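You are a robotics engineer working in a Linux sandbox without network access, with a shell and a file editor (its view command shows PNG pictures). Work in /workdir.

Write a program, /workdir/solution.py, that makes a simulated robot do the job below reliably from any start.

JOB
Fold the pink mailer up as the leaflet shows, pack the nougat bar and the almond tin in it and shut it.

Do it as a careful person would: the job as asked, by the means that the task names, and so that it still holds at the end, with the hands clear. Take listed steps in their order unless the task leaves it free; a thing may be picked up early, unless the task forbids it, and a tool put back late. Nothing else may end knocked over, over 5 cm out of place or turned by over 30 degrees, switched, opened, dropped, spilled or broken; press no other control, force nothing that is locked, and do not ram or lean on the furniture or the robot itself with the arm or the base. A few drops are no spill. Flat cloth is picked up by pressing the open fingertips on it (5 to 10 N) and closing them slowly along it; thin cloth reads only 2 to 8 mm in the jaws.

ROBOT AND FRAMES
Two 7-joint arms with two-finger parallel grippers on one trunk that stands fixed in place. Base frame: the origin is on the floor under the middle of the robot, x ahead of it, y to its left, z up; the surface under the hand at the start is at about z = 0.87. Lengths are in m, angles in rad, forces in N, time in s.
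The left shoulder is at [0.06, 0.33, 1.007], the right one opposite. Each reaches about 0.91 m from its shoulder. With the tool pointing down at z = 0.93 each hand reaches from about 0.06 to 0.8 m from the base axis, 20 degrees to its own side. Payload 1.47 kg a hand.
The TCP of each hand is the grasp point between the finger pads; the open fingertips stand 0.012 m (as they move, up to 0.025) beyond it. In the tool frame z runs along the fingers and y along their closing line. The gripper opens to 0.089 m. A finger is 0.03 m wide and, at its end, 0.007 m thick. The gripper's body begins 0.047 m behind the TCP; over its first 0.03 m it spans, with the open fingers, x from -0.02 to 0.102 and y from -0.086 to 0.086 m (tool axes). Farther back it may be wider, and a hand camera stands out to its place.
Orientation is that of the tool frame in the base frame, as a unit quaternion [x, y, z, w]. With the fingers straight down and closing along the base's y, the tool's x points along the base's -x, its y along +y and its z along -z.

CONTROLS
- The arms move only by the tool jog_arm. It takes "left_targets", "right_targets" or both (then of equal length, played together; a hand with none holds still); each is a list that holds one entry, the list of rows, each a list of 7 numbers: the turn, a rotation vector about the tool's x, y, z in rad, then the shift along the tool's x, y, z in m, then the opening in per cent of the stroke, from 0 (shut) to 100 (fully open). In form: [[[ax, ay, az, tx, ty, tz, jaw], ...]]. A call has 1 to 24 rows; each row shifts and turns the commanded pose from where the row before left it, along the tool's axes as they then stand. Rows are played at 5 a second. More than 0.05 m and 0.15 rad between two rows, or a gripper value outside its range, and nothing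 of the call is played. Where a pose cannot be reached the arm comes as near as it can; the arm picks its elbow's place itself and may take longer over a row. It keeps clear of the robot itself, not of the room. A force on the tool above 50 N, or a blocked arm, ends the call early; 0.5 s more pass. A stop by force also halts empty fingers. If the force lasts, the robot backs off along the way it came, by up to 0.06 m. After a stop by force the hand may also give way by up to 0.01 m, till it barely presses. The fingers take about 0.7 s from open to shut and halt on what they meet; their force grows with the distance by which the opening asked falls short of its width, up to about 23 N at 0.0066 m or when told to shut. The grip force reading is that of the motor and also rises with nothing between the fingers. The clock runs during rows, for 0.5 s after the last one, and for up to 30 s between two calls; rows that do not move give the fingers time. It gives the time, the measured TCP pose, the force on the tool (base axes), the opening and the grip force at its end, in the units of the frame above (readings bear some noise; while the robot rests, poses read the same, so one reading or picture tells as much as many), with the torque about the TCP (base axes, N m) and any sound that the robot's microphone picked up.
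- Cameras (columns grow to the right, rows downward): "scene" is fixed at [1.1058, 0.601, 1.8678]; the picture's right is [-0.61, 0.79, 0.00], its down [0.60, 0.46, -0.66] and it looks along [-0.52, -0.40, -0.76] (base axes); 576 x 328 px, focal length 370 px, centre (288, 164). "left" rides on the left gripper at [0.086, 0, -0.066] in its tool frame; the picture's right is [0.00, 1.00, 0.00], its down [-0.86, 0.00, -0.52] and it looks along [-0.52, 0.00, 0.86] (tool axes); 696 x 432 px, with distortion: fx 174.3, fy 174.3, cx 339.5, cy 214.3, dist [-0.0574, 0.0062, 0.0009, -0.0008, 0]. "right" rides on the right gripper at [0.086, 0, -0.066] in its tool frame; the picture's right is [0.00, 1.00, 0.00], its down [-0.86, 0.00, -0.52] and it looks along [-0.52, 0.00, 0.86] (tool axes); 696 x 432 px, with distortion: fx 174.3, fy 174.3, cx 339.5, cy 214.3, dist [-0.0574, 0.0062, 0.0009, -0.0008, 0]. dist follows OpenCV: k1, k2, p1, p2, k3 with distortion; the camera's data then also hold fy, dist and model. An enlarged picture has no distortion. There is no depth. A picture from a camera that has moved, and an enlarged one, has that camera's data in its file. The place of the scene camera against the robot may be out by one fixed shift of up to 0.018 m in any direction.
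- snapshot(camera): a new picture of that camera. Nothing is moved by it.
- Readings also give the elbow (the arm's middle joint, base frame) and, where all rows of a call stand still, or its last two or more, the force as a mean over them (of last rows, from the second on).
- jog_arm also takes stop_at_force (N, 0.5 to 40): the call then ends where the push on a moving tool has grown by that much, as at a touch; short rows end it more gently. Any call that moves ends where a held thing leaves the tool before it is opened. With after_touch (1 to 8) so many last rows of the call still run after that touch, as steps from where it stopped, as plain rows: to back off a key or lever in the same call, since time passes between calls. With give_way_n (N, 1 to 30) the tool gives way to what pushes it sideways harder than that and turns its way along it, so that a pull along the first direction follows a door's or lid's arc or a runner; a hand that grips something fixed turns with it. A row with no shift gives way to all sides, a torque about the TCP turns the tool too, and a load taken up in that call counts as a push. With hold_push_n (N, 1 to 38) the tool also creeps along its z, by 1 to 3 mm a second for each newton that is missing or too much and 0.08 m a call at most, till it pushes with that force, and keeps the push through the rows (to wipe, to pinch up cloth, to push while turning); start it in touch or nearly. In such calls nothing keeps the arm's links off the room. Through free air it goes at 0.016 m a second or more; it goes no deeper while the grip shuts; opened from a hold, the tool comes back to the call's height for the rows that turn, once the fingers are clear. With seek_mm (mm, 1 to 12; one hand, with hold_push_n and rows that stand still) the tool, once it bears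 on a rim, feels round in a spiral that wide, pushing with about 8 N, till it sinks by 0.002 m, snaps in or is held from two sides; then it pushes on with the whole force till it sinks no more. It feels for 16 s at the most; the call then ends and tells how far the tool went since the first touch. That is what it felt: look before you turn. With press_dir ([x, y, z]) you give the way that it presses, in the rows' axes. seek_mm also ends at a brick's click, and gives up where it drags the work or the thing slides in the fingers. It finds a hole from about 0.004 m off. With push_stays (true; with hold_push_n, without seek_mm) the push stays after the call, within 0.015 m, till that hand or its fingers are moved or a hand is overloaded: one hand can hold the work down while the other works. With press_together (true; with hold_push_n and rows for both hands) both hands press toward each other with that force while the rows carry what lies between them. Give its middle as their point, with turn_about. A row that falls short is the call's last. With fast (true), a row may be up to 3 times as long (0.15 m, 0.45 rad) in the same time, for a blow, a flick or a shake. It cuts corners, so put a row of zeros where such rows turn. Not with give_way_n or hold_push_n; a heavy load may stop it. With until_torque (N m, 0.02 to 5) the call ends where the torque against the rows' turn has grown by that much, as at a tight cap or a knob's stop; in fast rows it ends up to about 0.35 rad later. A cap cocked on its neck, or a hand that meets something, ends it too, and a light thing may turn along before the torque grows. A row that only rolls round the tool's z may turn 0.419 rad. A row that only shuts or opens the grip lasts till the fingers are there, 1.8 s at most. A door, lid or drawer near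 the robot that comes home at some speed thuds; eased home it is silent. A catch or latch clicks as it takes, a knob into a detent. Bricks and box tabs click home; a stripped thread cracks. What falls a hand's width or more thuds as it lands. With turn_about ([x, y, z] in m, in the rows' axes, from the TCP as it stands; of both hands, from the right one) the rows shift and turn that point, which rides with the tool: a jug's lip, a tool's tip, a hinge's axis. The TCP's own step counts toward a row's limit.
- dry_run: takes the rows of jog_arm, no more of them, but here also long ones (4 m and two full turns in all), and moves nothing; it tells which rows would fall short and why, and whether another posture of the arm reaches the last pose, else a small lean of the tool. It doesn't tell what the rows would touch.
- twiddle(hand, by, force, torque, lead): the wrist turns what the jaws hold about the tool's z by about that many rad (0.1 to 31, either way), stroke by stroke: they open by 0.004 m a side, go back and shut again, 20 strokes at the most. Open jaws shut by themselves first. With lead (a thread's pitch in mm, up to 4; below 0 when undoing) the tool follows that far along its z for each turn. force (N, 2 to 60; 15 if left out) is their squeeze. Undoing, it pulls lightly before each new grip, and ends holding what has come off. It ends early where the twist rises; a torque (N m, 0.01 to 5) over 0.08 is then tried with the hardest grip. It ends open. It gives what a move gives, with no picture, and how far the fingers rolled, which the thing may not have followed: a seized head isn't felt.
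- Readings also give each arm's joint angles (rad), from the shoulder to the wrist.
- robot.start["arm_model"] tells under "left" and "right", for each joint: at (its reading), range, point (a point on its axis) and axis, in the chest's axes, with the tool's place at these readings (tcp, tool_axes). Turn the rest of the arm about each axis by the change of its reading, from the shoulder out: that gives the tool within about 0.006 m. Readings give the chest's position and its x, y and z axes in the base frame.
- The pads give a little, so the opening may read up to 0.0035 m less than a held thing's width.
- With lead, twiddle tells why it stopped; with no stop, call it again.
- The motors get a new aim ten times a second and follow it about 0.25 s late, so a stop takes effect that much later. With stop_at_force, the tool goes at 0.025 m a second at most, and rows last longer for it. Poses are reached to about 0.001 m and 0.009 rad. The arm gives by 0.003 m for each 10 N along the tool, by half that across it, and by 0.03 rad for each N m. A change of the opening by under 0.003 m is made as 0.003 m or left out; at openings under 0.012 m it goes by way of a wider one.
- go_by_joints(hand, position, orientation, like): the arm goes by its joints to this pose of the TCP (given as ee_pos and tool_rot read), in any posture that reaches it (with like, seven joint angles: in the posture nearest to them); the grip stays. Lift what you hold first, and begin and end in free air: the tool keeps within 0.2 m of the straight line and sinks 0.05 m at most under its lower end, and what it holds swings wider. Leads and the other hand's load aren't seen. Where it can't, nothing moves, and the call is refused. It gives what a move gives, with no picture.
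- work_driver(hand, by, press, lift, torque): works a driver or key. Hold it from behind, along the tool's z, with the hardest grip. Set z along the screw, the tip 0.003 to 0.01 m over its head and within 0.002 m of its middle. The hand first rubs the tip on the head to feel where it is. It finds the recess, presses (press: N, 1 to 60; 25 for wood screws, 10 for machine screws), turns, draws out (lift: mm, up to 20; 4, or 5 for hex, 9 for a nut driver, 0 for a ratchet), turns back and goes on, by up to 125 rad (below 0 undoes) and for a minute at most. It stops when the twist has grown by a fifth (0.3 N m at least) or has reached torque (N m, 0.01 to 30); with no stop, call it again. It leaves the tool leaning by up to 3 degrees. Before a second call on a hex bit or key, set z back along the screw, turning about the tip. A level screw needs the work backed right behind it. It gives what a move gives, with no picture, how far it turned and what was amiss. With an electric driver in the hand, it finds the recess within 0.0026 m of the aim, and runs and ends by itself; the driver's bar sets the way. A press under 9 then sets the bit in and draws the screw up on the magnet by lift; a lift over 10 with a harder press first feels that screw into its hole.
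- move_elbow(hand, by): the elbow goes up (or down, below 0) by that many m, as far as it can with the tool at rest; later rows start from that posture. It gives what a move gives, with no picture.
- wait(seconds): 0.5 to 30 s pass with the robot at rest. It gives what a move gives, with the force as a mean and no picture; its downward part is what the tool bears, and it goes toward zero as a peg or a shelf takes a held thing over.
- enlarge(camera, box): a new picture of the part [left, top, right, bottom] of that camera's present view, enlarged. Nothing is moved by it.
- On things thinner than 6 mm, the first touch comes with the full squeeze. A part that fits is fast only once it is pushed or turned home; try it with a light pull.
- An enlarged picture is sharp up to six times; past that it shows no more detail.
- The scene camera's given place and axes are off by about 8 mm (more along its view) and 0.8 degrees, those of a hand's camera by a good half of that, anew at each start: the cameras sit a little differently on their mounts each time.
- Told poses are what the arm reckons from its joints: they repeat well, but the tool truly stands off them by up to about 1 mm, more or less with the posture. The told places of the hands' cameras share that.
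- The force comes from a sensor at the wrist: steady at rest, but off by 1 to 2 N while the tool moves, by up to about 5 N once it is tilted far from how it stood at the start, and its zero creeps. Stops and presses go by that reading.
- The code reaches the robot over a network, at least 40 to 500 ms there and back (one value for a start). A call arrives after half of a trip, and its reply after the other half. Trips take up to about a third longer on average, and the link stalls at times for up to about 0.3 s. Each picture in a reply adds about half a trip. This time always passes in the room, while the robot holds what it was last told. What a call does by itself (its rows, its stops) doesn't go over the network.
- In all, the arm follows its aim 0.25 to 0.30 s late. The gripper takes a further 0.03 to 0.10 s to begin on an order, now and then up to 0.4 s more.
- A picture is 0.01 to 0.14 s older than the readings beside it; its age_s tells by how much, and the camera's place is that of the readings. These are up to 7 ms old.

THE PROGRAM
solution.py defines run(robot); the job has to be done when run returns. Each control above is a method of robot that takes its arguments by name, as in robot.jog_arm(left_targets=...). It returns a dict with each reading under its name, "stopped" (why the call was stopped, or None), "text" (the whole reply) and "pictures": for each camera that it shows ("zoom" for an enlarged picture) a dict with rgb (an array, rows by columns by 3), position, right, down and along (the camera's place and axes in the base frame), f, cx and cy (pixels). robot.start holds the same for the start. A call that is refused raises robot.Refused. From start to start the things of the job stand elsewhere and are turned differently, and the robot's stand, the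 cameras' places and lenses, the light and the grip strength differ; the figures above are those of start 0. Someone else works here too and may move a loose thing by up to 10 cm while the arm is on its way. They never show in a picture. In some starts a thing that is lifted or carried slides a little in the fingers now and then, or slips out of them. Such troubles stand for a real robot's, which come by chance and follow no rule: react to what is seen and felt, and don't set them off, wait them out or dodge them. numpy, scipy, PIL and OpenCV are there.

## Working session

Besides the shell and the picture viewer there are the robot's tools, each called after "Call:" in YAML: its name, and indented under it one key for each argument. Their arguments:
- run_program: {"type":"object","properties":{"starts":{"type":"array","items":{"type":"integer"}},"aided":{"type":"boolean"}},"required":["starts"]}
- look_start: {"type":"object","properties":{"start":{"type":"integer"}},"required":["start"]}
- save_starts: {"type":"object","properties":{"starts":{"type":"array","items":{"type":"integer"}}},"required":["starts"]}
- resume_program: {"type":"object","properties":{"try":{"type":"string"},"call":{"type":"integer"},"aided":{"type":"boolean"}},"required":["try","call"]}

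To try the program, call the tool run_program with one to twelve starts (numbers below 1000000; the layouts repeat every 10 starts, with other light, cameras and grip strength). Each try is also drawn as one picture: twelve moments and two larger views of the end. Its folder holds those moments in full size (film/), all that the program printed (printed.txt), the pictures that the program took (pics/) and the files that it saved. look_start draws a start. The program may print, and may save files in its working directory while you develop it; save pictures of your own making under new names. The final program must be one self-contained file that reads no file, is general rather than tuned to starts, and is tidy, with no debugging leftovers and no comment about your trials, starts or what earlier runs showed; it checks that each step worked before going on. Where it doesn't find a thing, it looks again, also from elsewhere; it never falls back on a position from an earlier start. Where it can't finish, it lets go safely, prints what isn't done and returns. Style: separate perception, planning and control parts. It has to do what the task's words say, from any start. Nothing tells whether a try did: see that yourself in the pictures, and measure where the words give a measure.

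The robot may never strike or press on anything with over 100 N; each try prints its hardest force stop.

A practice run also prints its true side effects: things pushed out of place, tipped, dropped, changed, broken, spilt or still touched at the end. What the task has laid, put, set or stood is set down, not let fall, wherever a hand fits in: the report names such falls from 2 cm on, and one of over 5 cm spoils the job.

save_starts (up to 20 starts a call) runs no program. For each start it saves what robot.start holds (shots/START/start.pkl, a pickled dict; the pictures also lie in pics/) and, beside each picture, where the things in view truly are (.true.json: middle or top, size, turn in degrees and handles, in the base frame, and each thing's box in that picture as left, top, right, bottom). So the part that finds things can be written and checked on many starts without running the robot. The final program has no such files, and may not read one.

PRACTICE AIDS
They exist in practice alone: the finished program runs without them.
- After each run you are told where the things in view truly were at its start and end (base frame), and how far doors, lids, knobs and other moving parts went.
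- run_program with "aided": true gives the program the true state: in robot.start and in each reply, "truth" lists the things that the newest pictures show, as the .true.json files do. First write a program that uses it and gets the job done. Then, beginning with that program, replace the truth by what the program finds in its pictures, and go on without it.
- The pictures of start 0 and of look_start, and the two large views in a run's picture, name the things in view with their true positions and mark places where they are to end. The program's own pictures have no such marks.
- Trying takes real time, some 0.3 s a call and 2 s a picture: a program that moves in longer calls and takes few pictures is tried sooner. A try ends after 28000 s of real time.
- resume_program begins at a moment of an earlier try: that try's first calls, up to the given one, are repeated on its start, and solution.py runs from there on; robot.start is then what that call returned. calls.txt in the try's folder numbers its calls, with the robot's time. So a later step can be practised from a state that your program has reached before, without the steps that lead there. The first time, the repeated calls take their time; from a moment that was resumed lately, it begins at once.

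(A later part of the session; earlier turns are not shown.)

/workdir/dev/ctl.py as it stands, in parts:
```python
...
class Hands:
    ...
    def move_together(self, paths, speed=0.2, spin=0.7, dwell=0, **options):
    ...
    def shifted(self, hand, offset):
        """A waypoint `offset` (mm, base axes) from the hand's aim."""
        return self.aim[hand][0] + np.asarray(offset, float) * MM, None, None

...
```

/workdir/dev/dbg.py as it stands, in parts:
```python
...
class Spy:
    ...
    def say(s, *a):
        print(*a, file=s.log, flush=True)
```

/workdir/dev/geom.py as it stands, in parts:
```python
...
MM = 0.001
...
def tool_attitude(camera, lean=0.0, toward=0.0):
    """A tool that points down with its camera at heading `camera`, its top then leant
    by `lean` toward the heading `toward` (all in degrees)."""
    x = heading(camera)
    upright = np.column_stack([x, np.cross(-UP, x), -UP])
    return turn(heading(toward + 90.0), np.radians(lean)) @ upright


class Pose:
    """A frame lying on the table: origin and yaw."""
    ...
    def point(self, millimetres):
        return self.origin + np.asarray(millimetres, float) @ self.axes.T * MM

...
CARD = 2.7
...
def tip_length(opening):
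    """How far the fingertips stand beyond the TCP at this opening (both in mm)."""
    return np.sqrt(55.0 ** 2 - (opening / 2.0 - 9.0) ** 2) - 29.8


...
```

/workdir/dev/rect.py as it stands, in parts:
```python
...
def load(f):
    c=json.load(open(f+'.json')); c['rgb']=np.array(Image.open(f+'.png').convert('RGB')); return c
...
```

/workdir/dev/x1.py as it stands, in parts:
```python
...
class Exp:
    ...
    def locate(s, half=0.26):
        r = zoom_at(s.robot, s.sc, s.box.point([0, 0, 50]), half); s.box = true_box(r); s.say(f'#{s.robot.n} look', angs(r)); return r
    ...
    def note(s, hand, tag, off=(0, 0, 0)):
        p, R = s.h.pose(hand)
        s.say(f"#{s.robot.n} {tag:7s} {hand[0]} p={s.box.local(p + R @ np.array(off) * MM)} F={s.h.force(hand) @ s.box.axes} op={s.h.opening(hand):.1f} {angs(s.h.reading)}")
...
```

```bash
cd /workdir; ls dev runs; cat dev/geom.py
```

```text
dev:
base.py
chk.py
ctl.py
dbg.py
e1.py
e2.py
e3.py
ex.py
geom.py
kin.py
mk.sh
r1.py
rect.py
x1.py

runs:
001_start0
003_start0
004_start0
005_start0
006_start0
007_start7
008_start7
009_start7
010_start7
011_start5
import numpy as np
import cv2
from scipy.spatial.transform import Rotation

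MM = 0.001
UP = np.array([0.0, 0.0, 1.0])


def unit(v):
    v = np.asarray(v, float)
    return v / np.linalg.norm(v)


def turn(axis, angle):
    """Rotation matrix for `angle` rad about the unit vector `axis`."""
    x, y, z = axis
    k = np.array([[0.0, -z, y], [z, 0.0, -x], [-y, x, 0.0]])
    return np.eye(3) + np.sin(angle) * k + (1.0 - np.cos(angle)) * k @ k


def rotvec(matrix):
    return Rotation.from_matrix(matrix).as_rotvec()


def from_rotvec(w):
    angle = np.linalg.norm(w)
    return np.eye(3) if angle < 1e-12 else turn(np.asarray(w) / angle, angle)


def wrap(angle):
    return (angle + np.pi) % (2.0 * np.pi) - np.pi


def heading(degrees):
    a = np.radians(degrees)
    return np.array([np.cos(a), np.sin(a), 0.0])


def tool_attitude(camera, lean=0.0, toward=0.0):
    """A tool that points down with its camera at heading `camera`, its top then leant
    by `lean` toward the heading `toward` (all in degrees)."""
    x = heading(camera)
    upright = np.column_stack([x, np.cross(-UP, x), -UP])
    return turn(heading(toward + 90.0), np.radians(lean)) @ upright


class Pose:
    """A frame lying on the table: origin and yaw."""

    def __init__(self, x, y, z, yaw):
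        self.origin = np.array([x, y, z], float)
        self.yaw = float(wrap(yaw))
        self.axes = turn(UP, self.yaw)

    def point(self, millimetres):
        return self.origin + np.asarray(millimetres, float) @ self.axes.T * MM

    def local(self, point):
        return (np.asarray(point) - self.origin) @ self.axes / MM


# ----------------------------------------------------------------------------------------
# The mailer. Millimetres in the blank's own frame: the origin is under the middle of the
# floor panel, y points toward the lid and x along the long walls.
# ----------------------------------------------------------------------------------------

CARD = 2.7
HALF_X, HALF_Y, WALL = 88.4, 56.5, 62.7
EAR_X, EAR_TIP = 85.0, 137.5
TOP_X, INNER_X, SIDE_TIP = 151.2, 158.3, 219.0
LID_Y, TUCK_Y, TUCK_TIP = 119.2, 228.9, 287.0
WING_X, WING_TIP = 77.2, 131.0
SIDES = {'right': 1, 'left': -1}


class Panel:
    """A flat piece that hangs on `parent` by a crease through `pivot`; `out` points from
    the crease into the piece while the blank is flat."""

    def __init__(self, parent, pivot, out, outline):
        self.parent = parent
        self.pivot = np.array([*pivot, CARD / 2.0])
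        self.out = np.array([*out, 0.0])
        self.axis = np.cross(self.out, UP)
        self.outline = np.array(outline, float)


def cut_blank():
    def both(half):
        return half + [(-x, y) for x, y in reversed(half)]

    notch = [(11.0 * np.cos(a), -LID_Y + 11.0 * np.sin(a)) for a in np.linspace(0, np.pi / 2, 4)[:3]]
    corner = [(52.5 + 20.0 * np.cos(a), 267.0 + 20.0 * np.sin(a)) for a in np.linspace(0, np.pi / 2, 5)]
    panels = {
        'floor': Panel(None, (0, 0), (0, 1), both([(HALF_X, -HALF_Y), (HALF_X, HALF_Y)])),
        'front': Panel('floor', (0, -HALF_Y), (0, -1), both([(EAR_X, -HALF_Y), (EAR_X, -LID_Y)] + notch)),
        'back': Panel('floor', (0, HALF_Y), (0, 1), both([(EAR_X, HALF_Y), (EAR_X, LID_Y)])),
        'lid': Panel('back', (0, LID_Y), (0, 1), both([(WING_X, LID_Y), (WING_X, TUCK_Y)])),
        'tuck': Panel('lid', (0, TUCK_Y), (0, 1), both([(72.5, TUCK_Y)] + corner)),
    }
    ear = [(EAR_X, 60.0), (134.0, 60.0), (EAR_TIP, 63.5), (EAR_TIP, 101.0), (112.0, 115.5), (EAR_X, 117.5)]
    wing = [(WING_X, 121.5), (90.0, 124.5), (105.0, 133.0), (119.0, 149.0), (WING_TIP, 168.0),
            (WING_TIP, 203.0), (WING_X, 222.0)]
    for side, s in SIDES.items():
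        def strip(x0, y0, x1, y1):
            return [(s * x0, -y0), (s * x1, -y1), (s * x1, y1), (s * x0, y0)]

        panels[side + ' outer'] = Panel('floor', (s * HALF_X, 0), (s, 0), strip(HALF_X, 57.5, TOP_X, 57.5))
        panels[side + ' top'] = Panel(side + ' outer', (s * TOP_X, 0), (s, 0), strip(TOP_X, 53.7, INNER_X, 53.5))
        panels[side + ' inner'] = Panel(side + ' top', (s * INNER_X, 0), (s, 0), strip(INNER_X, 53.5, SIDE_TIP, 51.0))
        panels[side + ' wing'] = Panel('lid', (s * WING_X, 0), (s, 0), [(s * x, y) for x, y in wing])
        for wall, e in (('front', -1), ('back', 1)):
            panels[f'{side} {wall} ear'] = Panel(wall, (s * EAR_X, 0), (s, 0), [(s * x, e * y) for x, y in ear])
    return panels


PANELS = cut_blank()


def fold(angles):
    """For each panel the (rotation, shift) that takes it from the flat blank to its place
    at these crease angles (degrees; creases not named are flat)."""
    placed = {'floor': (np.eye(3), np.zeros(3))}
    for name, panel in PANELS.items():
        if panel.parent:
            rot, shift = placed[panel.parent]
            own = turn(panel.axis, np.radians(angles.get(name, 0.0)))
            placed[name] = (rot @ own, rot @ (panel.pivot - own @ panel.pivot) + shift)
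    return placed


# ----------------------------------------------------------------------------------------
# The robot's shape
# ----------------------------------------------------------------------------------------

STROKE = 88.9
SHOULDER = {'left': np.array([0.06, 0.33, 1.007]), 'right': np.array([0.06, -0.33, 1.007])}


def tip_length(opening):
    """How far the fingertips stand beyond the TCP at this opening (both in mm)."""
    return np.sqrt(55.0 ** 2 - (opening / 2.0 - 9.0) ** 2) - 29.8


class ArmModel:
    """Kinematics of one arm, from the robot's own description of its joints."""

    def __init__(self, start, hand):
        model = start['arm_model'][hand]
        chest, axes = np.array(start['chest position']), np.array(start['chest axes']).T
        self.zero = np.array(model['at'])
        self.limits = np.array(model['range'])
        self.points = np.array(model['point']) @ axes.T + chest
        self.axes = np.array([unit(a) for a in np.array(model['axis']) @ axes.T])
        self.tcp = axes @ np.array(model['tcp']) + chest
        self.attitude = Rotation.from_matrix(axes @ np.array(model['tool_axes']).T).as_matrix()

    def forward(self, joints):
        """TCP, tool attitude, and a point and the direction of each joint's axis."""
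        rot, shift, points, axes = np.eye(3), np.zeros(3), [], []
        for point, axis, angle in zip(self.points, self.axes, joints - self.zero):
            points.append(rot @ point + shift)
            axes.append(rot @ axis)
            own = turn(axis, angle)
            rot, shift = rot @ own, rot @ (point - own @ point) + shift
        return rot @ self.tcp + shift, rot @ self.attitude, np.array(points), np.array(axes)

    def inverse(self, position, attitude, joints, easy=None):
        """Joints near `joints` for this pose, drawn toward `easy`; None if out of reach."""
        joints = np.array(joints, float)
        for step in range(60):
            tcp, rot, points, axes = self.forward(joints)
            error = np.r_[position - tcp, 0.3 * rotvec(attitude @ rot.T)]
            settling = easy is None or step >= 20
            if settling and np.linalg.norm(error) < 3e-4:
                return joints
            jacobian = np.vstack([np.cross(axes, tcp - points).T, 0.3 * axes.T])
            solver = jacobian.T @ np.linalg.inv(jacobian @ jacobian.T + 1e-4 * np.eye(6))
            change = solver @ error
            if not settling:
                change += (np.eye(7) - solver @ jacobian) @ (0.3 * (easy - joints))
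            change *= min(1.0, 0.4 / max(np.abs(change).max(), 1e-9))
            joints = np.clip(joints + change, self.limits[:, 0] + 0.05, self.limits[:, 1] - 0.05)
        return None

    def posture(self, position, attitude):
        """The plain elbow-up posture for a pose, or None."""
        offset = position - self.points[0]
        bearing = np.arctan2(offset[1], offset[0])
        sense = np.sign(self.axes[0][2])
        roll = sense * wrap(bearing - twist_of(attitude))
        easy = np.array([sense * bearing, 0.2, 0.0, 1.5, 0.0, 1.4, np.clip(roll, -2.8, 2.8)])
        return self.inverse(position, attitude, easy, easy)


def swing_of(attitude):
    """The rotation vector that leans a tool pointing down into this attitude."""
    axis = np.cross(-UP, attitude[:, 2])
    size = np.linalg.norm(axis)
    return axis if size < 1e-9 else axis / size * np.arctan2(size, -attitude[2, 2])


def twist_of(attitude):
    """The heading (rad) of the tool's camera once the lean is taken out."""
    x = from_rotvec(swing_of(attitude)).T @ attitude[:, 0]
    return np.arctan2(x[1], x[0])
```

```bash
cd /workdir/dev; cat ctl.py dbg.py x1.py r1.py; cat mk.sh; cat chk.py
```

```text
# ----------------------------------------------------------------------------------------
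# Control: moving the hands
# ----------------------------------------------------------------------------------------

HANDS = ('left', 'right')
ROW_S = 0.2
MAX_ROWS = 24


class Trouble(Exception):
    """A step did not go as it should."""


class Hands:
    """Plays tool paths on the robot and keeps track of what each hand was last told."""

    def __init__(self, robot):
        self.robot = robot
        self.reading = robot.start
        self.aim = {hand: self.pose(hand) for hand in HANDS}
        self.jaw = {hand: min(STROKE, self.opening(hand)) for hand in HANDS}

    def pose(self, hand):
        return (np.array(self.reading[hand + '_ee_pos'], float),
                Rotation.from_quat(self.reading[hand + '_tool_rot']).as_matrix())

    def opening(self, hand):
        return self.reading[hand + '_opening'] / MM

    def joints(self, hand):
        return np.array(self.reading[hand + '_joint angles'], float)

    def force(self, hand):
        return np.array(self.reading.get(hand + '_mean force', self.reading[hand + '_ft_force']), float)

    def rest(self, seconds=0.5):
        self.reading = self.robot.wait(seconds=seconds)

    def take_bearings(self, hand):
        """Go on from where the hand truly is."""
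        self.aim[hand] = self.pose(hand)

    def rows(self, hand, path, speed, spin):
        """Rows that lead through `path`, a list of (position, attitude, opening) in which None
        stands for "as before", and the pose and opening that each row ends at."""
        position, attitude = self.aim[hand]
        jaw = self.jaw[hand]
        rows, marks = [], []
        for goal, goal_attitude, goal_jaw in path:
            goal = position if goal is None else np.asarray(goal, float)
            goal_attitude = attitude if goal_attitude is None else goal_attitude
            goal_jaw = jaw if goal_jaw is None else goal_jaw
            origin, first_jaw = position, jaw
            swing, twist = swing_of(attitude), twist_of(attitude)
            more_swing = swing_of(goal_attitude) - swing
            more_twist = self.roll_between(hand, (position, attitude), (goal, goal_attitude))
            count = int(np.ceil(max(1.0, np.linalg.norm(goal - origin) / (speed * ROW_S),
                                    (np.linalg.norm(more_swing) + abs(more_twist)) / (spin * ROW_S))))
            for part in np.arange(1, count + 1) / count:
                there = origin + (goal - origin) * part
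                turned = from_rotvec(swing + more_swing * part) @ tool_attitude(np.degrees(twist + more_twist * part))
                jaw = first_jaw + (goal_jaw - first_jaw) * part
                row = [*rotvec(attitude.T @ turned), *(attitude.T @ (there - position)),
                       np.clip(100.0 * jaw / STROKE, 0.0, 100.0)]
                rows.append([float(value) for value in row])
                position, attitude = there, turned
                marks.append((position, attitude, jaw))
        return rows, marks

    @staticmethod
    def roll_between(hand, first, second):
        """The roll from one pose to another that does not wind the last joint past its stop."""
        short = wrap(twist_of(second[1]) - twist_of(first[1]))
        if abs(short) < 0.6:
            return short

        def unwound(position, attitude):
            offset = position - 0.25 * attitude[:, 2] - SHOULDER[hand]
            bearing = np.arctan2(offset[1], offset[0])
            return bearing + wrap(twist_of(attitude) - bearing)

        return unwound(*second) - unwound(*first)

    def move(self, hand, path, speed=0.2, spin=0.7, dwell=0, **options):
        """Moves one hand along a path; gives why it was stopped, or None."""
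        return self.move_together({hand: path}, speed, spin, dwell, **options)

    def move_together(self, paths, speed=0.2, spin=0.7, dwell=0, **options):
        plans = {hand: self.rows(hand, path, speed, spin) for hand, path in paths.items()}
        length = max(len(rows) for rows, _ in plans.values()) + dwell
        for rows, marks in plans.values():
            rows += [[0.0] * 6 + [rows[-1][6]]] * (length - len(rows))
            marks += [marks[-1]] * (length - len(marks))
        calls = -(-length // MAX_ROWS)
        cuts = [length * k // calls for k in range(calls + 1)]
        for begin, end in zip(cuts, cuts[1:]):
            targets = {hand + '_targets': [rows[begin:end]] for hand, (rows, _) in plans.items()}
            self.reading = self.robot.jog_arm(**targets, **options)
            stopped = self.reading['stopped']
            for hand, (_, marks) in plans.items():
                self.aim[hand], self.jaw[hand] = marks[end - 1][:2], marks[end - 1][2]
                if stopped or 'hold_push_n' in options:
                    self.take_bearings(hand)
            if stopped:
                return stopped
        return None

    def push(self, hand, path, direction, newtons, **options):
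        """Moves along a path while pushing toward `direction` (base axes) with a steady force."""
        way = self.aim[hand][1].T @ unit(direction)
        return self.move(hand, path, hold_push_n=float(newtons), press_dir=[float(v) for v in way], **options)

    def shifted(self, hand, offset):
        """A waypoint `offset` (mm, base axes) from the hand's aim."""
        return self.aim[hand][0] + np.asarray(offset, float) * MM, None, None

    def swing_to(self, hand, position, attitude, joints):
        self.reading = self.robot.go_by_joints(
            hand=hand, position=[float(v) for v in position], like=[float(v) for v in joints],
            orientation=[float(v) for v in Rotation.from_matrix(attitude).as_quat()])
        self.take_bearings(hand)

import pickle, os
np.set_printoptions(precision=1, suppress=True, linewidth=160)
SHORT = {'front wall': 'front', 'back wall': 'back', 'lid': 'lid', 'tuck flap': 'tuck'}
for _s in SIDES:
    SHORT.update({f'{_s} front ear': f'{_s} front ear', f'{_s} back ear': f'{_s} back ear', f'{_s} outer wall': f'{_s} outer', f'{_s} wall top': f'{_s} top', f'{_s} inner wall': f'{_s} inner', f'{_s} lid wing': f'{_s} wing'})
def abbr(n): return n if ' ' not in n else ''.join(w[0] for w in n.split()).upper()
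def true_angles(r):
    return {SHORT[t['name'][12:]]: t['now'] for t in r.get('truth', []) if t['name'][12:] in SHORT}
def true_thing(r, name):
    return next((t for t in r.get('truth', []) if t['name'] == name), None)
def true_box(r):
    m = true_thing(r, 'pink mailer')
    a = np.radians(m['yaw']); c = np.array(m['centre'][:2])
    ang = true_angles(r); F = fold(ang); A = [np.zeros(2)]; B = [c]
    for t in r['truth']:
        n = SHORT.get(t['name'][12:])
        if n and PANELS[n].parent == 'floor':
            A.append(PANELS[n].pivot[:2] * MM); B.append(np.array(t['pivot'][:2]))
    A = np.array(A); B = np.array(B); ac = A - A.mean(0); bc = B - B.mean(0)
    w = 0.003
    a = np.arctan2((ac[:, 0] * bc[:, 1] - ac[:, 1] * bc[:, 0]).sum() + w * np.sin(a), (ac * bc).sum() + w * np.cos(a))
    o = B.mean(0) - turn(UP, a)[:2, :2] @ A.mean(0)
    return Pose(o[0], o[1], 0.87, a)
def angs(r):
    m = true_thing(r, 'pink mailer')
    return ' '.join(f'{abbr(k)}={v:.0f}' for k, v in sorted(true_angles(r).items()) if abs(v) > 0.7) + (f" box={m['centre']},{m['yaw']:.0f},{m.get('tilt')}" if m else '')
def zoom_at(robot, c, P, half):
    d = np.array(P) - c['position']; z = d @ c['along']
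    u = c['f'] * (d @ c['right']) / z + c['cx']; v = c['f'] * (d @ c['down']) / z + c['cy']
    w = c['f'] * half / z; hh = w * 328 / 576
    return robot.enlarge(camera='scene', box=[int(max(0, u - w)), int(max(0, v - hh)), int(min(576, u + w)), int(min(328, v + hh))])
class Spy:
    """wraps the robot: logs odd replies, counts calls"""
    def __init__(s, robot):
        s._r = robot; s.start = robot.start; s.Refused = robot.Refused; s.n = 0
        s.log = open('log.txt', 'w')
    def __getattr__(s, name):
        def call(**kw):
            r = getattr(s._r, name)(**kw); s.n += 1
            known = ('time_s', 'left_', 'right_', 'chest', 'right joints', 'left joints')
            odd = [l for l in r['text'].split('\n') if not l.startswith(known) and 'changed by as much' not in l and 'times; it' not in l and l != 'taken']
            if odd: s.say(f'  !! #{s.n} {name}', ' | '.join(odd)[:330])
            return r
        return call
    def say(s, *a):
        print(*a, file=s.log, flush=True)

STATION_1 = Pose(0.49, -0.13, 0.87, np.radians(180))
STATION_2 = Pose(0.48, -0.16, 0.87, np.radians(-65))
HOME = {'left': (np.array([0.33, 0.10, 1.19]), tool_attitude(0)), 'right': (np.array([0.40, -0.48, 1.15]), tool_attitude(0))}

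class Exp:
    def __init__(s, robot):
        s.robot = Spy(robot); s.h = Hands(s.robot); s.say = s.robot.say
        st = pickle.load(open('/workdir/shots/%d/start.pkl' % START_NO, 'rb')) if 'arm_model' not in robot.start else robot.start
        s.arm = {h: ArmModel(st, h) for h in HANDS}; s.sc = st['pictures']['scene']
        s.box = true_box(robot.start)
    def locate(s, half=0.26):
        r = zoom_at(s.robot, s.sc, s.box.point([0, 0, 50]), half); s.box = true_box(r); s.say(f'#{s.robot.n} look', angs(r)); return r
    def pic(s, half=0.2, at=(0, 0, 50)):
        r = zoom_at(s.robot, s.sc, s.box.point(at), half); s.say(f'#{s.robot.n} pic', angs(r))
    def note(s, hand, tag, off=(0, 0, 0)):
        p, R = s.h.pose(hand)
        s.say(f"#{s.robot.n} {tag:7s} {hand[0]} p={s.box.local(p + R @ np.array(off) * MM)} F={s.h.force(hand) @ s.box.axes} op={s.h.opening(hand):.1f} {angs(s.h.reading)}")
    def way(s, point, att, opening, off=None):
        off = (0, 0, tip_length(opening)) if off is None else off
        R = s.box.axes @ att
        return s.box.point(point) - R @ np.array(off, float) * MM, R, opening
    def home(s, hand, jaw=None):
        p, R = s.h.aim[hand]; P, Q = HOME[hand]
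        s.h.move(hand, [([p[0], p[1], max(p[2], P[2] - 0.03)], None, None), (P, Q, jaw)], dwell=1); s.h.take_bearings(hand)
    def grip_yaw(s, hand, p, yaw):
        o = p - SHOULDER[hand]; b = np.arctan2(o[1], o[0]); return np.degrees(b + wrap(2 * (yaw - b)) / 2)
    def park_bar(s):
        t = true_thing(s.robot.start, 'nougat bar'); p = np.array(t['centre']); p[2] = 0.87 + 0.004 + tip_length(36) * MM
        R = tool_attitude(s.grip_yaw('right', p, np.radians(t['yaw'])))
        s.h.move('right', [(p + 0.1 * UP, R, 60), (p, R, 60)], dwell=1)
        s.h.move('right', [(None, None, 32)], dwell=3); s.note('right', 'bar')
        q = np.array([0.56, -0.62, p[2] + 0.001]); Q = tool_attitude(-20)
        s.h.move('right', [(p + 0.05 * UP, None, None), (q + 0.05 * UP, Q, None), (q + 0.01 * UP, Q, None)])
        s.h.move('right', [(q, Q, None)], speed=0.03, dwell=1); s.h.move('right', [(None, None, 55)], dwell=2)
        s.h.move('right', [s.h.shifted('right', [0, 0, 120])])
    def press(s, hand, point, att, opening, force, hover=60):
        x, y = point
        s.h.move(hand, [s.way([x, y, hover], att, opening), s.way([x, y, 12], att, opening)], dwell=1); s.h.take_bearings(hand)
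        s.h.move(hand, [s.way([x, y, -2], att, opening)], stop_at_force=5)
        s.h.push(hand, [(None, None, None)], -UP, force, dwell=5, push_stays=True); s.note(hand, 'press', (0, 0, tip_length(opening)))
    def drag(s, hand, goal, force=15):
        d = wrap(goal.yaw - s.box.yaw); o = goal.origin - SHOULDER[hand]
        cam = np.degrees(np.arctan2(o[1], o[0]) - d / 2)
        s.press(hand, (0, 0), tool_attitude(cam - np.degrees(s.box.yaw)), 85, force, hover=120)
        p, R = s.h.aim[hand]; q = np.r_[goal.origin[:2], p[2]]
        s.h.push(hand, [(q, None, None)], -UP, force, speed=0.06); s.note(hand, 'slid')
        p, R = s.h.aim[hand]
        s.h.push(hand, [(None, turn(UP, d) @ R, None)], -UP, force, spin=0.4); s.note(hand, 'turned')
        s.h.move(hand, [s.h.shifted(hand, [0, 0, 60])]); s.locate()
START_NO = 5
def run(robot):
    e = Exp(robot); e.say(angs(robot.start))
    e.home('left'); e.park_bar()
    e.drag('right', STATION_1)
    e.drag('right', Pose(0.49, -0.13, 0.87, np.radians(230)), 6)
    e.drag('right', STATION_1, 30)
#!/bin/bash
cd /workdir/dev; cat "$@" > ../solution.py; python3 -m py_compile ../solution.py
"""offline clearance checks"""
import pickle, sys
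exec(open('/workdir/dev/geom.py').read())
np.set_printoptions(precision=2, suppress=True, linewidth=170)
def panel_points(name, step=3.0):
    o = PANELS[name].outline; pts = []
    for a, b in zip(o, np.roll(o, -1, 0)):
        n = max(1, int(np.linalg.norm(b - a) / 1.5)); pts += [a + (b - a) * t / n for t in range(n)]
    X, Y = np.meshgrid(np.arange(o[:, 0].min(), o[:, 0].max(), step), np.arange(o[:, 1].min(), o[:, 1].max(), step))
    c = o.astype(np.float32)
    pts += [p for p in np.c_[X.ravel(), Y.ravel()] if cv2.pointPolygonTest(c, (float(p[0]), float(p[1])), False) > 0]
    return np.c_[np.array(pts), np.full(len(pts), CARD / 2)]
PP = {n: panel_points(n) for n in PANELS}
def sd_box(P, lo, hi):
    lo = np.array(lo, float); hi = np.array(hi, float)
    q = np.abs(P - (lo + hi) / 2) - (hi - lo) / 2
def sd_seg(P, a, b, r):
    a = np.array(a, float); d = np.array(b, float) - a
    t = np.clip((P - a) @ d / (d @ d), 0, 1)
    return np.linalg.norm(P - a - t[:, None] * d, axis=1) - r
def sd_link(P, a, b, r, w):
    d2 = sd_seg(P[:, 1:], a, b, r); dx = np.abs(P[:, 0]) - w
    return np.hypot(np.maximum(d2, 0), np.maximum(dx, 0)) + np.minimum(np.maximum(d2, dx), 0)
def grip_sd(P, o):
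    """P in tool frame mm (TCP origin); dict part -> distances"""
    P = P.copy(); P[:, 1] = np.abs(P[:, 1]); e = tip_length(o); h = o / 2
    ph = np.arcsin((h - 9) / 55) + np.radians(9.4 + 17.7)
    I = (h + 11, e - 46); O = (h + 26, e - 61); C = (35 + 52 * np.sin(ph), -91 + 52 * np.cos(ph))
    return {'pad': sd_box(P, [-16, h, e - 40], [16, h + 6.5, e]), 'fing': sd_box(P, [-8, h + 6, e - 44], [8, h + 13.5, e - 8]),
            'link': np.min([sd_link(P, I, O, 6, 8), sd_link(P, I, (20, -76), 6, 14), sd_link(P, O, C, 5, 6), sd_link(P, C, (35, -91), 5, 6)], 0),
            'body': np.min([sd_box(P, [-25, -52, -100], [25, 52, -47.5]), sd_box(P, [-34, -50, -150], [34, 50, -100]), sd_box(P, [-45, -15, -115], [-25, 15, -80]),
                            sd_seg(P, [0, 0, -150], [0, 0, -260], 41)], 0),
            'cam': np.minimum(sd_box(P, [68, -14, -98], [102, 14, -58]), sd_seg(P, [85, 0, -90], [38, 0, -145], 6))}
TX, TY = np.meshgrid(np.arange(-450, 450, 6.), np.arange(-450, 450, 6.)); TABLE = np.c_[TX.ravel(), TY.ravel(), np.full(TX.size, -CARD / 2)]
def clearance(tcp, R, o, angles, skip=(), limit=15):
    """tcp mm and R in the box frame -> list of (distance, part, panel)"""
    F = fold(angles); out = []
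    for n in list(PANELS) + ['table']:
        P = TABLE if n == 'table' else PP[n] @ F[n][0].T + F[n][1]
        L = (P - tcp) @ R
        L = L[(np.abs(L[:, 0] - 25) < 110) & (np.abs(L[:, 1]) < 120) & (L[:, 2] < 60)]
        if not len(L): continue
        for part, d in grip_sd(L, o).items():
            m = d.min() - CARD / 2
            if m < limit and (part, n) not in skip: out.append((round(float(m), 1), part, n))
    return sorted(out)
START = pickle.load(open('/workdir/shots/0/start.pkl', 'rb'))
ARMS = {h: ArmModel(START, h) for h in ('left', 'right')}
if __name__ == '__main__':
    for h, p in (('left', [0.48, -0.16, 0.9]), ('right', [0.48, -0.16, 0.9])):
        for cam in range(0, 360, 45):
            print(h, cam, ARMS[h].posture(np.array(p), tool_attitude(cam)))
```

View /workdir/start0/pics/000_scene.png

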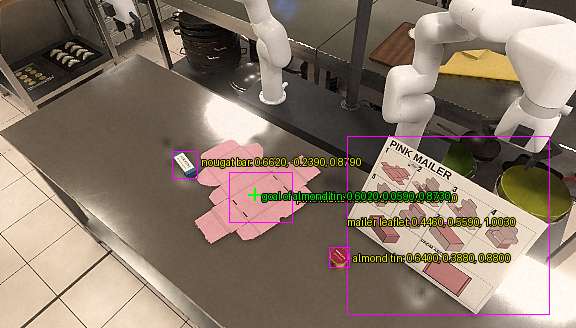

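```bash
cd /workdir; cat runs/011_start5/log.txt; cat runs/011_start5/calls.txt | cut -c1-220; ls runs/011_start5 runs/011_start5/film; python3 - <<'E'
import json
for t in json.load(open('/workdir/shots/0/pics/000_scene.true.json')) if isinstance(json.load(open('/workdir/shots/0/pics/000_scene.true.json')),list) else json.load(open('/workdir/shots/0/pics/000_scene.true.json')).items(): print(str(t)[:420])
E
```

```text
 box=[0.554, 0.05, 0.871],154,0
#5 bar     r p=[-159.3  281.3   28.6] F=[0.1 0.1 0.2] op=34.4  box=[0.554, 0.05, 0.871],154,0
#12 press   r p=[ 0.5 -0.9  1.7] F=[ 2.2  3.5 12.6] op=87.6  box=[0.554, 0.051, 0.871],154,0
  !! #13 jog_arm stopped in row 10 (right hand): the held thing left the tool; the commanded pose is now the measured one
#13 slid    r p=[-10.8  92.2  17. ] F=[0.7 0.6 3.6] op=85.6  box=[0.524, -0.02, 0.871],156,0
#14 turned  r p=[-11.4  87.5  13.7] F=[ 0.5 -4.3 12.6] op=87.6  box=[0.524, -0.021, 0.871],157,0
  !! #15 jog_arm stopped in row 2 (right hand): the held thing left the tool; the commanded pose is now the measured one
#16 look  box=[0.524, -0.021, 0.871],157,0
#19 press   r p=[-0.1 -0.6  3. ] F=[0.4 0.  4.8] op=85.2  box=[0.524, -0.021, 0.871],157,0
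#20 slid    r p=[-11.6 112.   16.6] F=[ 0.4 -2.5  5.7] op=85.6  box=[0.503, -0.09, 0.871],158,0
#21 turned  r p=[-11.8 113.9  16.8] F=[0.3 1.  5.6] op=85.2  box=[0.501, -0.085, 0.871],161,0
#23 look  box=[0.501, -0.086, 0.872],161,0
#26 press   r p=[-1.  -1.5 -0.1] F=[ 5.9  6.3 23.8] op=90.4  box=[0.503, -0.085, 0.871],160,0
#27 slid    r p=[-6.3 35.4 13.5] F=[  0.5 -10.6  28.8] op=89.2  box=[0.495, -0.11, 0.871],161,0
#28 turned  r p=[-5.5 45.2 -2.6] F=[-0.6 -1.2 11.6] op=88.0  box=[0.493, -0.114, 0.871],162,0
  !! #29 jog_arm stopped in row 2 (right hand): the held thing left the tool; the commanded pose is now the measured one
#30 look  box=[0.492, -0.115, 0.872],162,0
1 3.0 s jog_arm
2 6.2 s jog_arm
3 9.7 s jog_arm
4 13.1 s jog_arm
5 14.7 s jog_arm
6 17.9 s jog_arm
7 19.1 s jog_arm
8 20.6 s jog_arm
9 22.6 s jog_arm
10 28.2 s jog_arm
11 29.6 s jog_arm
12 32.0 s jog_arm
13 34.6 s jog_arm
14 36.4 s jog_arm
15 37.4 s jog_arm
16 37.5 s enlarge
17 40.3 s jog_arm
18 41.8 s jog_arm
19 43.6 s jog_arm
20 46.2 s jog_arm
21 50.2 s jog_arm
22 51.2 s jog_arm
23 51.3 s enlarge
24 54.0 s jog_arm
25 55.3 s jog_arm
26 57.7 s jog_arm
27 59.7 s jog_arm
28 61.9 s jog_arm
29 62.8 s jog_arm
30 62.9 s enlarge
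runs/011_start5:
calls.txt
film
film.png
log.txt
pics
printed.txt
solution.py

runs/011_start5/film:
00_0s.png
01_6s.png
02_13s.png
03_19s.png
04_28s.png
05_35s.png
06_40s.png
07_46s.png
08_51s.png
09_58s.png
10_63s.png
11_63s.png
('time_s', 0.0)
('things', [{'name': 'pink mailer', 'centre': [0.603, 0.062, 0.871], 'size': [0.176, 0.113, 0.003], 'yaw': 165.0, 'tilt': 0, 'foot_top_z': [0.87, 0.873], 'box': [229, 172, 292, 222]}, {'name': 'nougat bar', 'centre': [0.662, -0.239, 0.879], 'size': [0.115, 0.036, 0.019], 'yaw': 75.0, 'tilt': 0, 'foot_top_z': [0.87, 0.889], 'box': [172, 151, 197, 178]}, {'name': 'pink mailer inside', 'top': [0.602, 0.059, 0.873], 'siz
```

```bash
cd /workdir/dev; python3 - <<'E'
import json
d=json.load(open('/workdir/shots/0/pics/000_scene.true.json'))
for t in d['things']: print(str(t)[:400])
E
cat > r1.py <<'E'
START_NO = 5
def drag2(e, pts, dyaw, shift, depth, speed, op=0):
    h = e.h; att = tool_attitude(0); L = tip_length(op)
    def at(box, hand, z): return box.point([*pts[hand], z + L]), att, op
    h.move_together({k: [at(e.box, k, 80), at(e.box, k, 10)] for k in pts}, dwell=1)
    h.move_together({k: [at(e.box, k, CARD - depth)] for k in pts}, speed=0.02, dwell=3)
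    for k in pts: e.note(k, 'pressed', (0, 0, L))
    n = 8; path = {k: [] for k in pts}
    for t in np.arange(1, n + 1) / n:
        b = Pose(*(e.box.origin + np.r_[shift, 0] * MM * t), e.box.yaw + np.radians(dyaw) * t)
        for k in pts: path[k].append(at(b, k, CARD - depth))
    h.move_together(path, speed=speed, dwell=2)
    e.say('goal', b.origin * 1000, np.degrees(b.yaw).round(1))
    for k in pts: e.note(k, 'slid', (0, 0, L))
    h.move_together({k: [h.shifted(k, [0, 0, 40])] for k in pts}); e.locate()
def run(robot):
    e = Exp(robot); e.locate()
    P = {'left': (0, -95), 'right': (0, 150)}
    drag2(e, P, 0, (-50, -80), 3, 0.06)
    drag2(e, P, 30, (0, 0), 3, 0.06)
    drag2(e, P, -30, (0, 0), 3, 0.15)
    drag2(e, P, 30, (0, 0), 1.5, 0.06)
    drag2(e, P, -30, (0, 0), 6, 0.06)
E
./mk.sh geom.py ctl.py dbg.py x1.py r1.py
```

```text
{'name': 'pink mailer', 'centre': [0.603, 0.062, 0.871], 'size': [0.176, 0.113, 0.003], 'yaw': 165.0, 'tilt': 0, 'foot_top_z': [0.87, 0.873], 'box': [229, 172, 292, 222]}
{'name': 'nougat bar', 'centre': [0.662, -0.239, 0.879], 'size': [0.115, 0.036, 0.019], 'yaw': 75.0, 'tilt': 0, 'foot_top_z': [0.87, 0.889], 'box': [172, 151, 197, 178]}
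{'name': 'pink mailer inside', 'top': [0.602, 0.059, 0.873], 'size': [0.132, 0.086], 'yaw': 165.0}
{'name': 'almond tin', 'centre': [0.64, 0.388, 0.88], 'size': [0.055, 0.055, 0.02], 'yaw': 77.0, 'tilt': 0, 'foot_top_z': [0.87, 0.89], 'box': [329, 247, 349, 267]}
{'name': 'mailer leaflet', 'centre': [0.446, 0.559, 1.003], 'size': [0.42, 0.193, 0.265], 'yaw': 84.0, 'tilt': 0, 'foot_top_z': [0.87, 1.135], 'box': [347, 136, 549, 314]}
```

Call:
resume_program:
  try: "011_start5"
  call: 9
  aided: true

```text
start 5: the program crashed; ended at 23 s after 0 calls; force stops 0; side effects: none; picture: runs/012_start5/film.png
truly, at the start (base frame, m): pink mailer middle [0.554, 0.05, 0.871], turned 154.0 degrees; nougat bar middle [0.573, -0.273, 0.879], turned -9.0 degrees; pink mailer inside top [0.552, 0.047, 0.873], turned 154.0 degrees; almond tin middle [0.632, 0.357, 0.88], turned 90.0 degrees; mailer leaflet middle [0.422, 0.569, 1.003], turned 81.0 degrees; pink mailer right lid wing middle [0.387, -0.063, 0.871], turned to 0.0 degrees (shut 90.0, open 0.0); pink mailer lid middle [0.478, -0.107, 0.871], turned to 0.0 degrees (shut 90.0, open 0.0); pink mailer tuck flap middle [0.442, -0.181, 0.871], turned to 0.0 degrees (shut 90.0, open 0.0); pink mailer right back ear middle [0.417, 0.02, 0.871], turned to 0.0 degrees (shut 90.0, open 0.0); pink mailer back wall middle [0.515, -0.029, 0.871], turned to -0.0 degrees (shut 90.0, open 0.0); pink mailer left lid wing middle [0.568, -0.151, 0.871], turned to 0.0 degrees (shut 90.0, open 0.0); pink mailer right outer wall middle [0.446, 0.103, 0.871], turned to 0.0 degrees (shut 90.0, open 0.0); pink mailer right wall top middle [0.415, 0.118, 0.871], turned to -0.0 degrees (shut 90.0, open 0.0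); pink mailer right inner wall middle [0.384, 0.133, 0.871], turned to -0.0 degrees (shut 90.0, open 0.0); pink mailer left back ear middle [0.615, -0.076, 0.871], turned to 0.0 degrees (shut 90.0, open 0.0); pink mailer right front ear middle [0.493, 0.176, 0.871], turned to 0.0 degrees (shut 90.0, open 0.0)
truly, at the end (base frame, m): pink mailer middle [0.554, 0.05, 0.871], turned 154.0 degrees; nougat bar middle [0.561, -0.62, 0.879], turned -20.0 degrees; pink mailer inside top [0.552, 0.047, 0.873], turned 154.0 degrees; almond tin middle [0.632, 0.357, 0.88], turned 90.0 degrees; pink mailer right inner wall middle [0.384, 0.133, 0.871], turned to -0.0 degrees (shut 90.0, open 0.0); pink mailer right wall top middle [0.415, 0.118, 0.871], turned to -0.0 degrees (shut 90.0, open 0.0); pink mailer right outer wall middle [0.446, 0.103, 0.871], turned to 0.0 degrees (shut 90.0, open 0.0); pink mailer right back ear middle [0.417, 0.02, 0.871], turned to 0.0 degrees (shut 90.0, open 0.0); pink mailer right lid wing middle [0.387, -0.063, 0.871], turned to 0.0 degrees (shut 90.0, open 0.0); pink mailer right front ear middle [0.493, 0.176, 0.871], turned to 0.0 degrees (shut 90.0, open 0.0); pink mailer back wall middle [0.515, -0.029, 0.871], turned to -0.0 degrees (shut 90.0, open 0.0); pink mailer lid middle [0.478, -0.107, 0.871], turned to 0.0 degrees (shut 90.0, open 0.0); pink mailer front wall middle [0.592, 0.129, 0.871], turned to -0.0 degrees (shut 90.0, open 0.0); pink mailer tuck flap middle [0.442, -0.181, 0.871], turned to 0.0 degrees (shut 90.0, open 0.0)
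truly, parts that move: pink mailer right lid wing turns from 90 (shut) to 0 (open) degrees: 0 at the start, 0 to 0 on the way, 0 at the end; pink mailer lid turns from 90 (shut) to 0 (open) degrees: 0 at the start, 0 to 0 on the way, 0 at the end; pink mailer tuck flap turns from 90 (shut) to 0 (open) degrees: 0 at the start, 0 to 0 on the way, 0 at the end; pink mailer right back ear turns from 90 (shut) to 0 (open) degrees: 0 at the start, 0 to 0 on the way, 0 at the end; pink mailer back wall turns from 90 (shut) to 0 (open) degrees: -0 at the start, -0 to -0 on the way, -0 at the end; pink mailer left lid wing turns from 90 (shut) to 0 (open) degrees: 0 at the start, 0 to 0 on the way, 0 at the end; pink mailer right outer wall turns from 90 (shut) to 0 (open) degrees: 0 at the start, 0 to 0 on the way, 0 at the end; pink mailer right wall top turns from 90 (shut) to 0 (open) degrees: -0 at the start, -0 to -0 on the way, -0 at the end
Traceback (most recent call last):
  File "solution.py", line 443, in run
    e = Exp(robot); e.locate()
  File "solution.py", line 386, in __init__
    s.arm = {h: ArmModel(st, h) for h in HANDS}; s.sc = st['pictures']['scene']
                                                        ~~~~~~~~~~~~~~^^^^^^^^^
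KeyError: 'scene'
```

```bash
cd /workdir; d=$(ls -d runs/*|tail -1); cat $d/log.txt
```

```text
(no output)
```

```bash
cd /workdir/dev; python3 - <<'E'
s=open('x1.py').read()
s=s.replace("st = pickle.load(open('/workdir/shots/%d/start.pkl' % START_NO, 'rb')) if 'arm_model' not in robot.start else robot.start","st = pickle.load(open('/workdir/shots/%d/start.pkl' % START_NO, 'rb'))")
open('x1.py','w').write(s)
E
./mk.sh geom.py ctl.py dbg.py x1.py r1.py
```

```text
(no output)
```

Call:
resume_program:
  try: "011_start5"
  call: 9
  aided: true

```text
start 5: the program ran to its end; ended at 62 s after 26 calls; force stops 0; side effects: none; picture: runs/013_start5/film.png
truly, at the start (base frame, m): pink mailer middle [0.554, 0.05, 0.871], turned 154.0 degrees; nougat bar middle [0.573, -0.273, 0.879], turned -9.0 degrees; pink mailer inside top [0.552, 0.047, 0.873], turned 154.0 degrees; almond tin middle [0.632, 0.357, 0.88], turned 90.0 degrees; mailer leaflet middle [0.422, 0.569, 1.003], turned 81.0 degrees; pink mailer right lid wing middle [0.387, -0.063, 0.871], turned to 0.0 degrees (shut 90.0, open 0.0); pink mailer lid middle [0.478, -0.107, 0.871], turned to 0.0 degrees (shut 90.0, open 0.0); pink mailer tuck flap middle [0.442, -0.181, 0.871], turned to 0.0 degrees (shut 90.0, open 0.0); pink mailer right back ear middle [0.417, 0.02, 0.871], turned to 0.0 degrees (shut 90.0, open 0.0); pink mailer back wall middle [0.515, -0.029, 0.871], turned to -0.0 degrees (shut 90.0, open 0.0); pink mailer left lid wing middle [0.568, -0.151, 0.871], turned to 0.0 degrees (shut 90.0, open 0.0); pink mailer right outer wall middle [0.446, 0.103, 0.871], turned to 0.0 degrees (shut 90.0, open 0.0); pink mailer right wall top middle [0.415,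 0.118, 0.871], turned to -0.0 degrees (shut 90.0, open 0.0); pink mailer right inner wall middle [0.384, 0.133, 0.871], turned to -0.0 degrees (shut 90.0, open 0.0); pink mailer left back ear middle [0.615, -0.076, 0.871], turned to 0.0 degrees (shut 90.0, open 0.0); pink mailer right front ear middle [0.493, 0.176, 0.871], turned to 0.0 degrees (shut 90.0, open 0.0)
truly, at the end (base frame, m): pink mailer middle [0.521, -0.013, 0.872], turned 151.0 degrees; nougat bar middle [0.561, -0.62, 0.879], turned -20.0 degrees; pink mailer inside top [0.519, -0.016, 0.873], turned 151.0 degrees; almond tin middle [0.632, 0.357, 0.88], turned 90.0 degrees; pink mailer front wall middle [0.563, 0.064, 0.872], turned to -0.0 degrees (shut 90.0, open 0.0); pink mailer lid middle [0.437, -0.166, 0.872], turned to -0.0 degrees (shut 90.0, open 0.0); pink mailer right lid wing middle [0.349, -0.118, 0.872], turned to 0.0 degrees (shut 90.0, open 0.0); pink mailer back wall middle [0.478, -0.09, 0.872], turned to 0.0 degrees (shut 90.0, open 0.0); pink mailer right back ear middle [0.383, -0.036, 0.872], turned to 0.0 degrees (shut 90.0, open 0.0); pink mailer left front ear middle [0.659, 0.01, 0.872], turned to 0.1 degrees (shut 90.0, open 0.0); pink mailer tuck flap middle [0.397, -0.238, 0.872], turned to 0.0 degrees (shut 90.0, open 0.0); pink mailer right front ear middle [0.466, 0.116, 0.872], turned to 0.0 degrees (shut 90.0, open 0.0); pink mailer left outer wall middle [0.626, -0.07, 0.872], turned to 0.0 degrees (shut 90.0, open 0.0); pink mailer left lid wing middle [0.525, -0.214, 0.872], turned to 0.0 degrees (shut 90.0, open 0.0); pink mailer right outer wall middle [0.415, 0.045, 0.872], turned to 0.0 degrees (shut 90.0, open 0.0); pink mailer left wall top middle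 [0.657, -0.087, 0.872], turned to 0.0 degrees (shut 90.0, open 0.0)
truly, parts that move: pink mailer right lid wing turns from 90 (shut) to 0 (open) degrees: 0 at the start, 0 to 0 on the way, 0 at the end; pink mailer lid turns from 90 (shut) to 0 (open) degrees: 0 at the start, 0 to 0 on the way, -0 at the end; pink mailer tuck flap turns from 90 (shut) to 0 (open) degrees: 0 at the start, 0 to 0 on the way, 0 at the end; pink mailer right back ear turns from 90 (shut) to 0 (open) degrees: 0 at the start, 0 to 0 on the way, 0 at the end; pink mailer back wall turns from 90 (shut) to 0 (open) degrees: -0 at the start, -0 to -0 on the way, 0 at the end; pink mailer left lid wing turns from 90 (shut) to 0 (open) degrees: 0 at the start, 0 to 0 on the way, 0 at the end; pink mailer right outer wall turns from 90 (shut) to 0 (open) degrees: 0 at the start, 0 to 0 on the way, 0 at the end; pink mailer right wall top turns from 90 (shut) to 0 (open) degrees: -0 at the start, -0 to -0 on the way, -0 at the end
```

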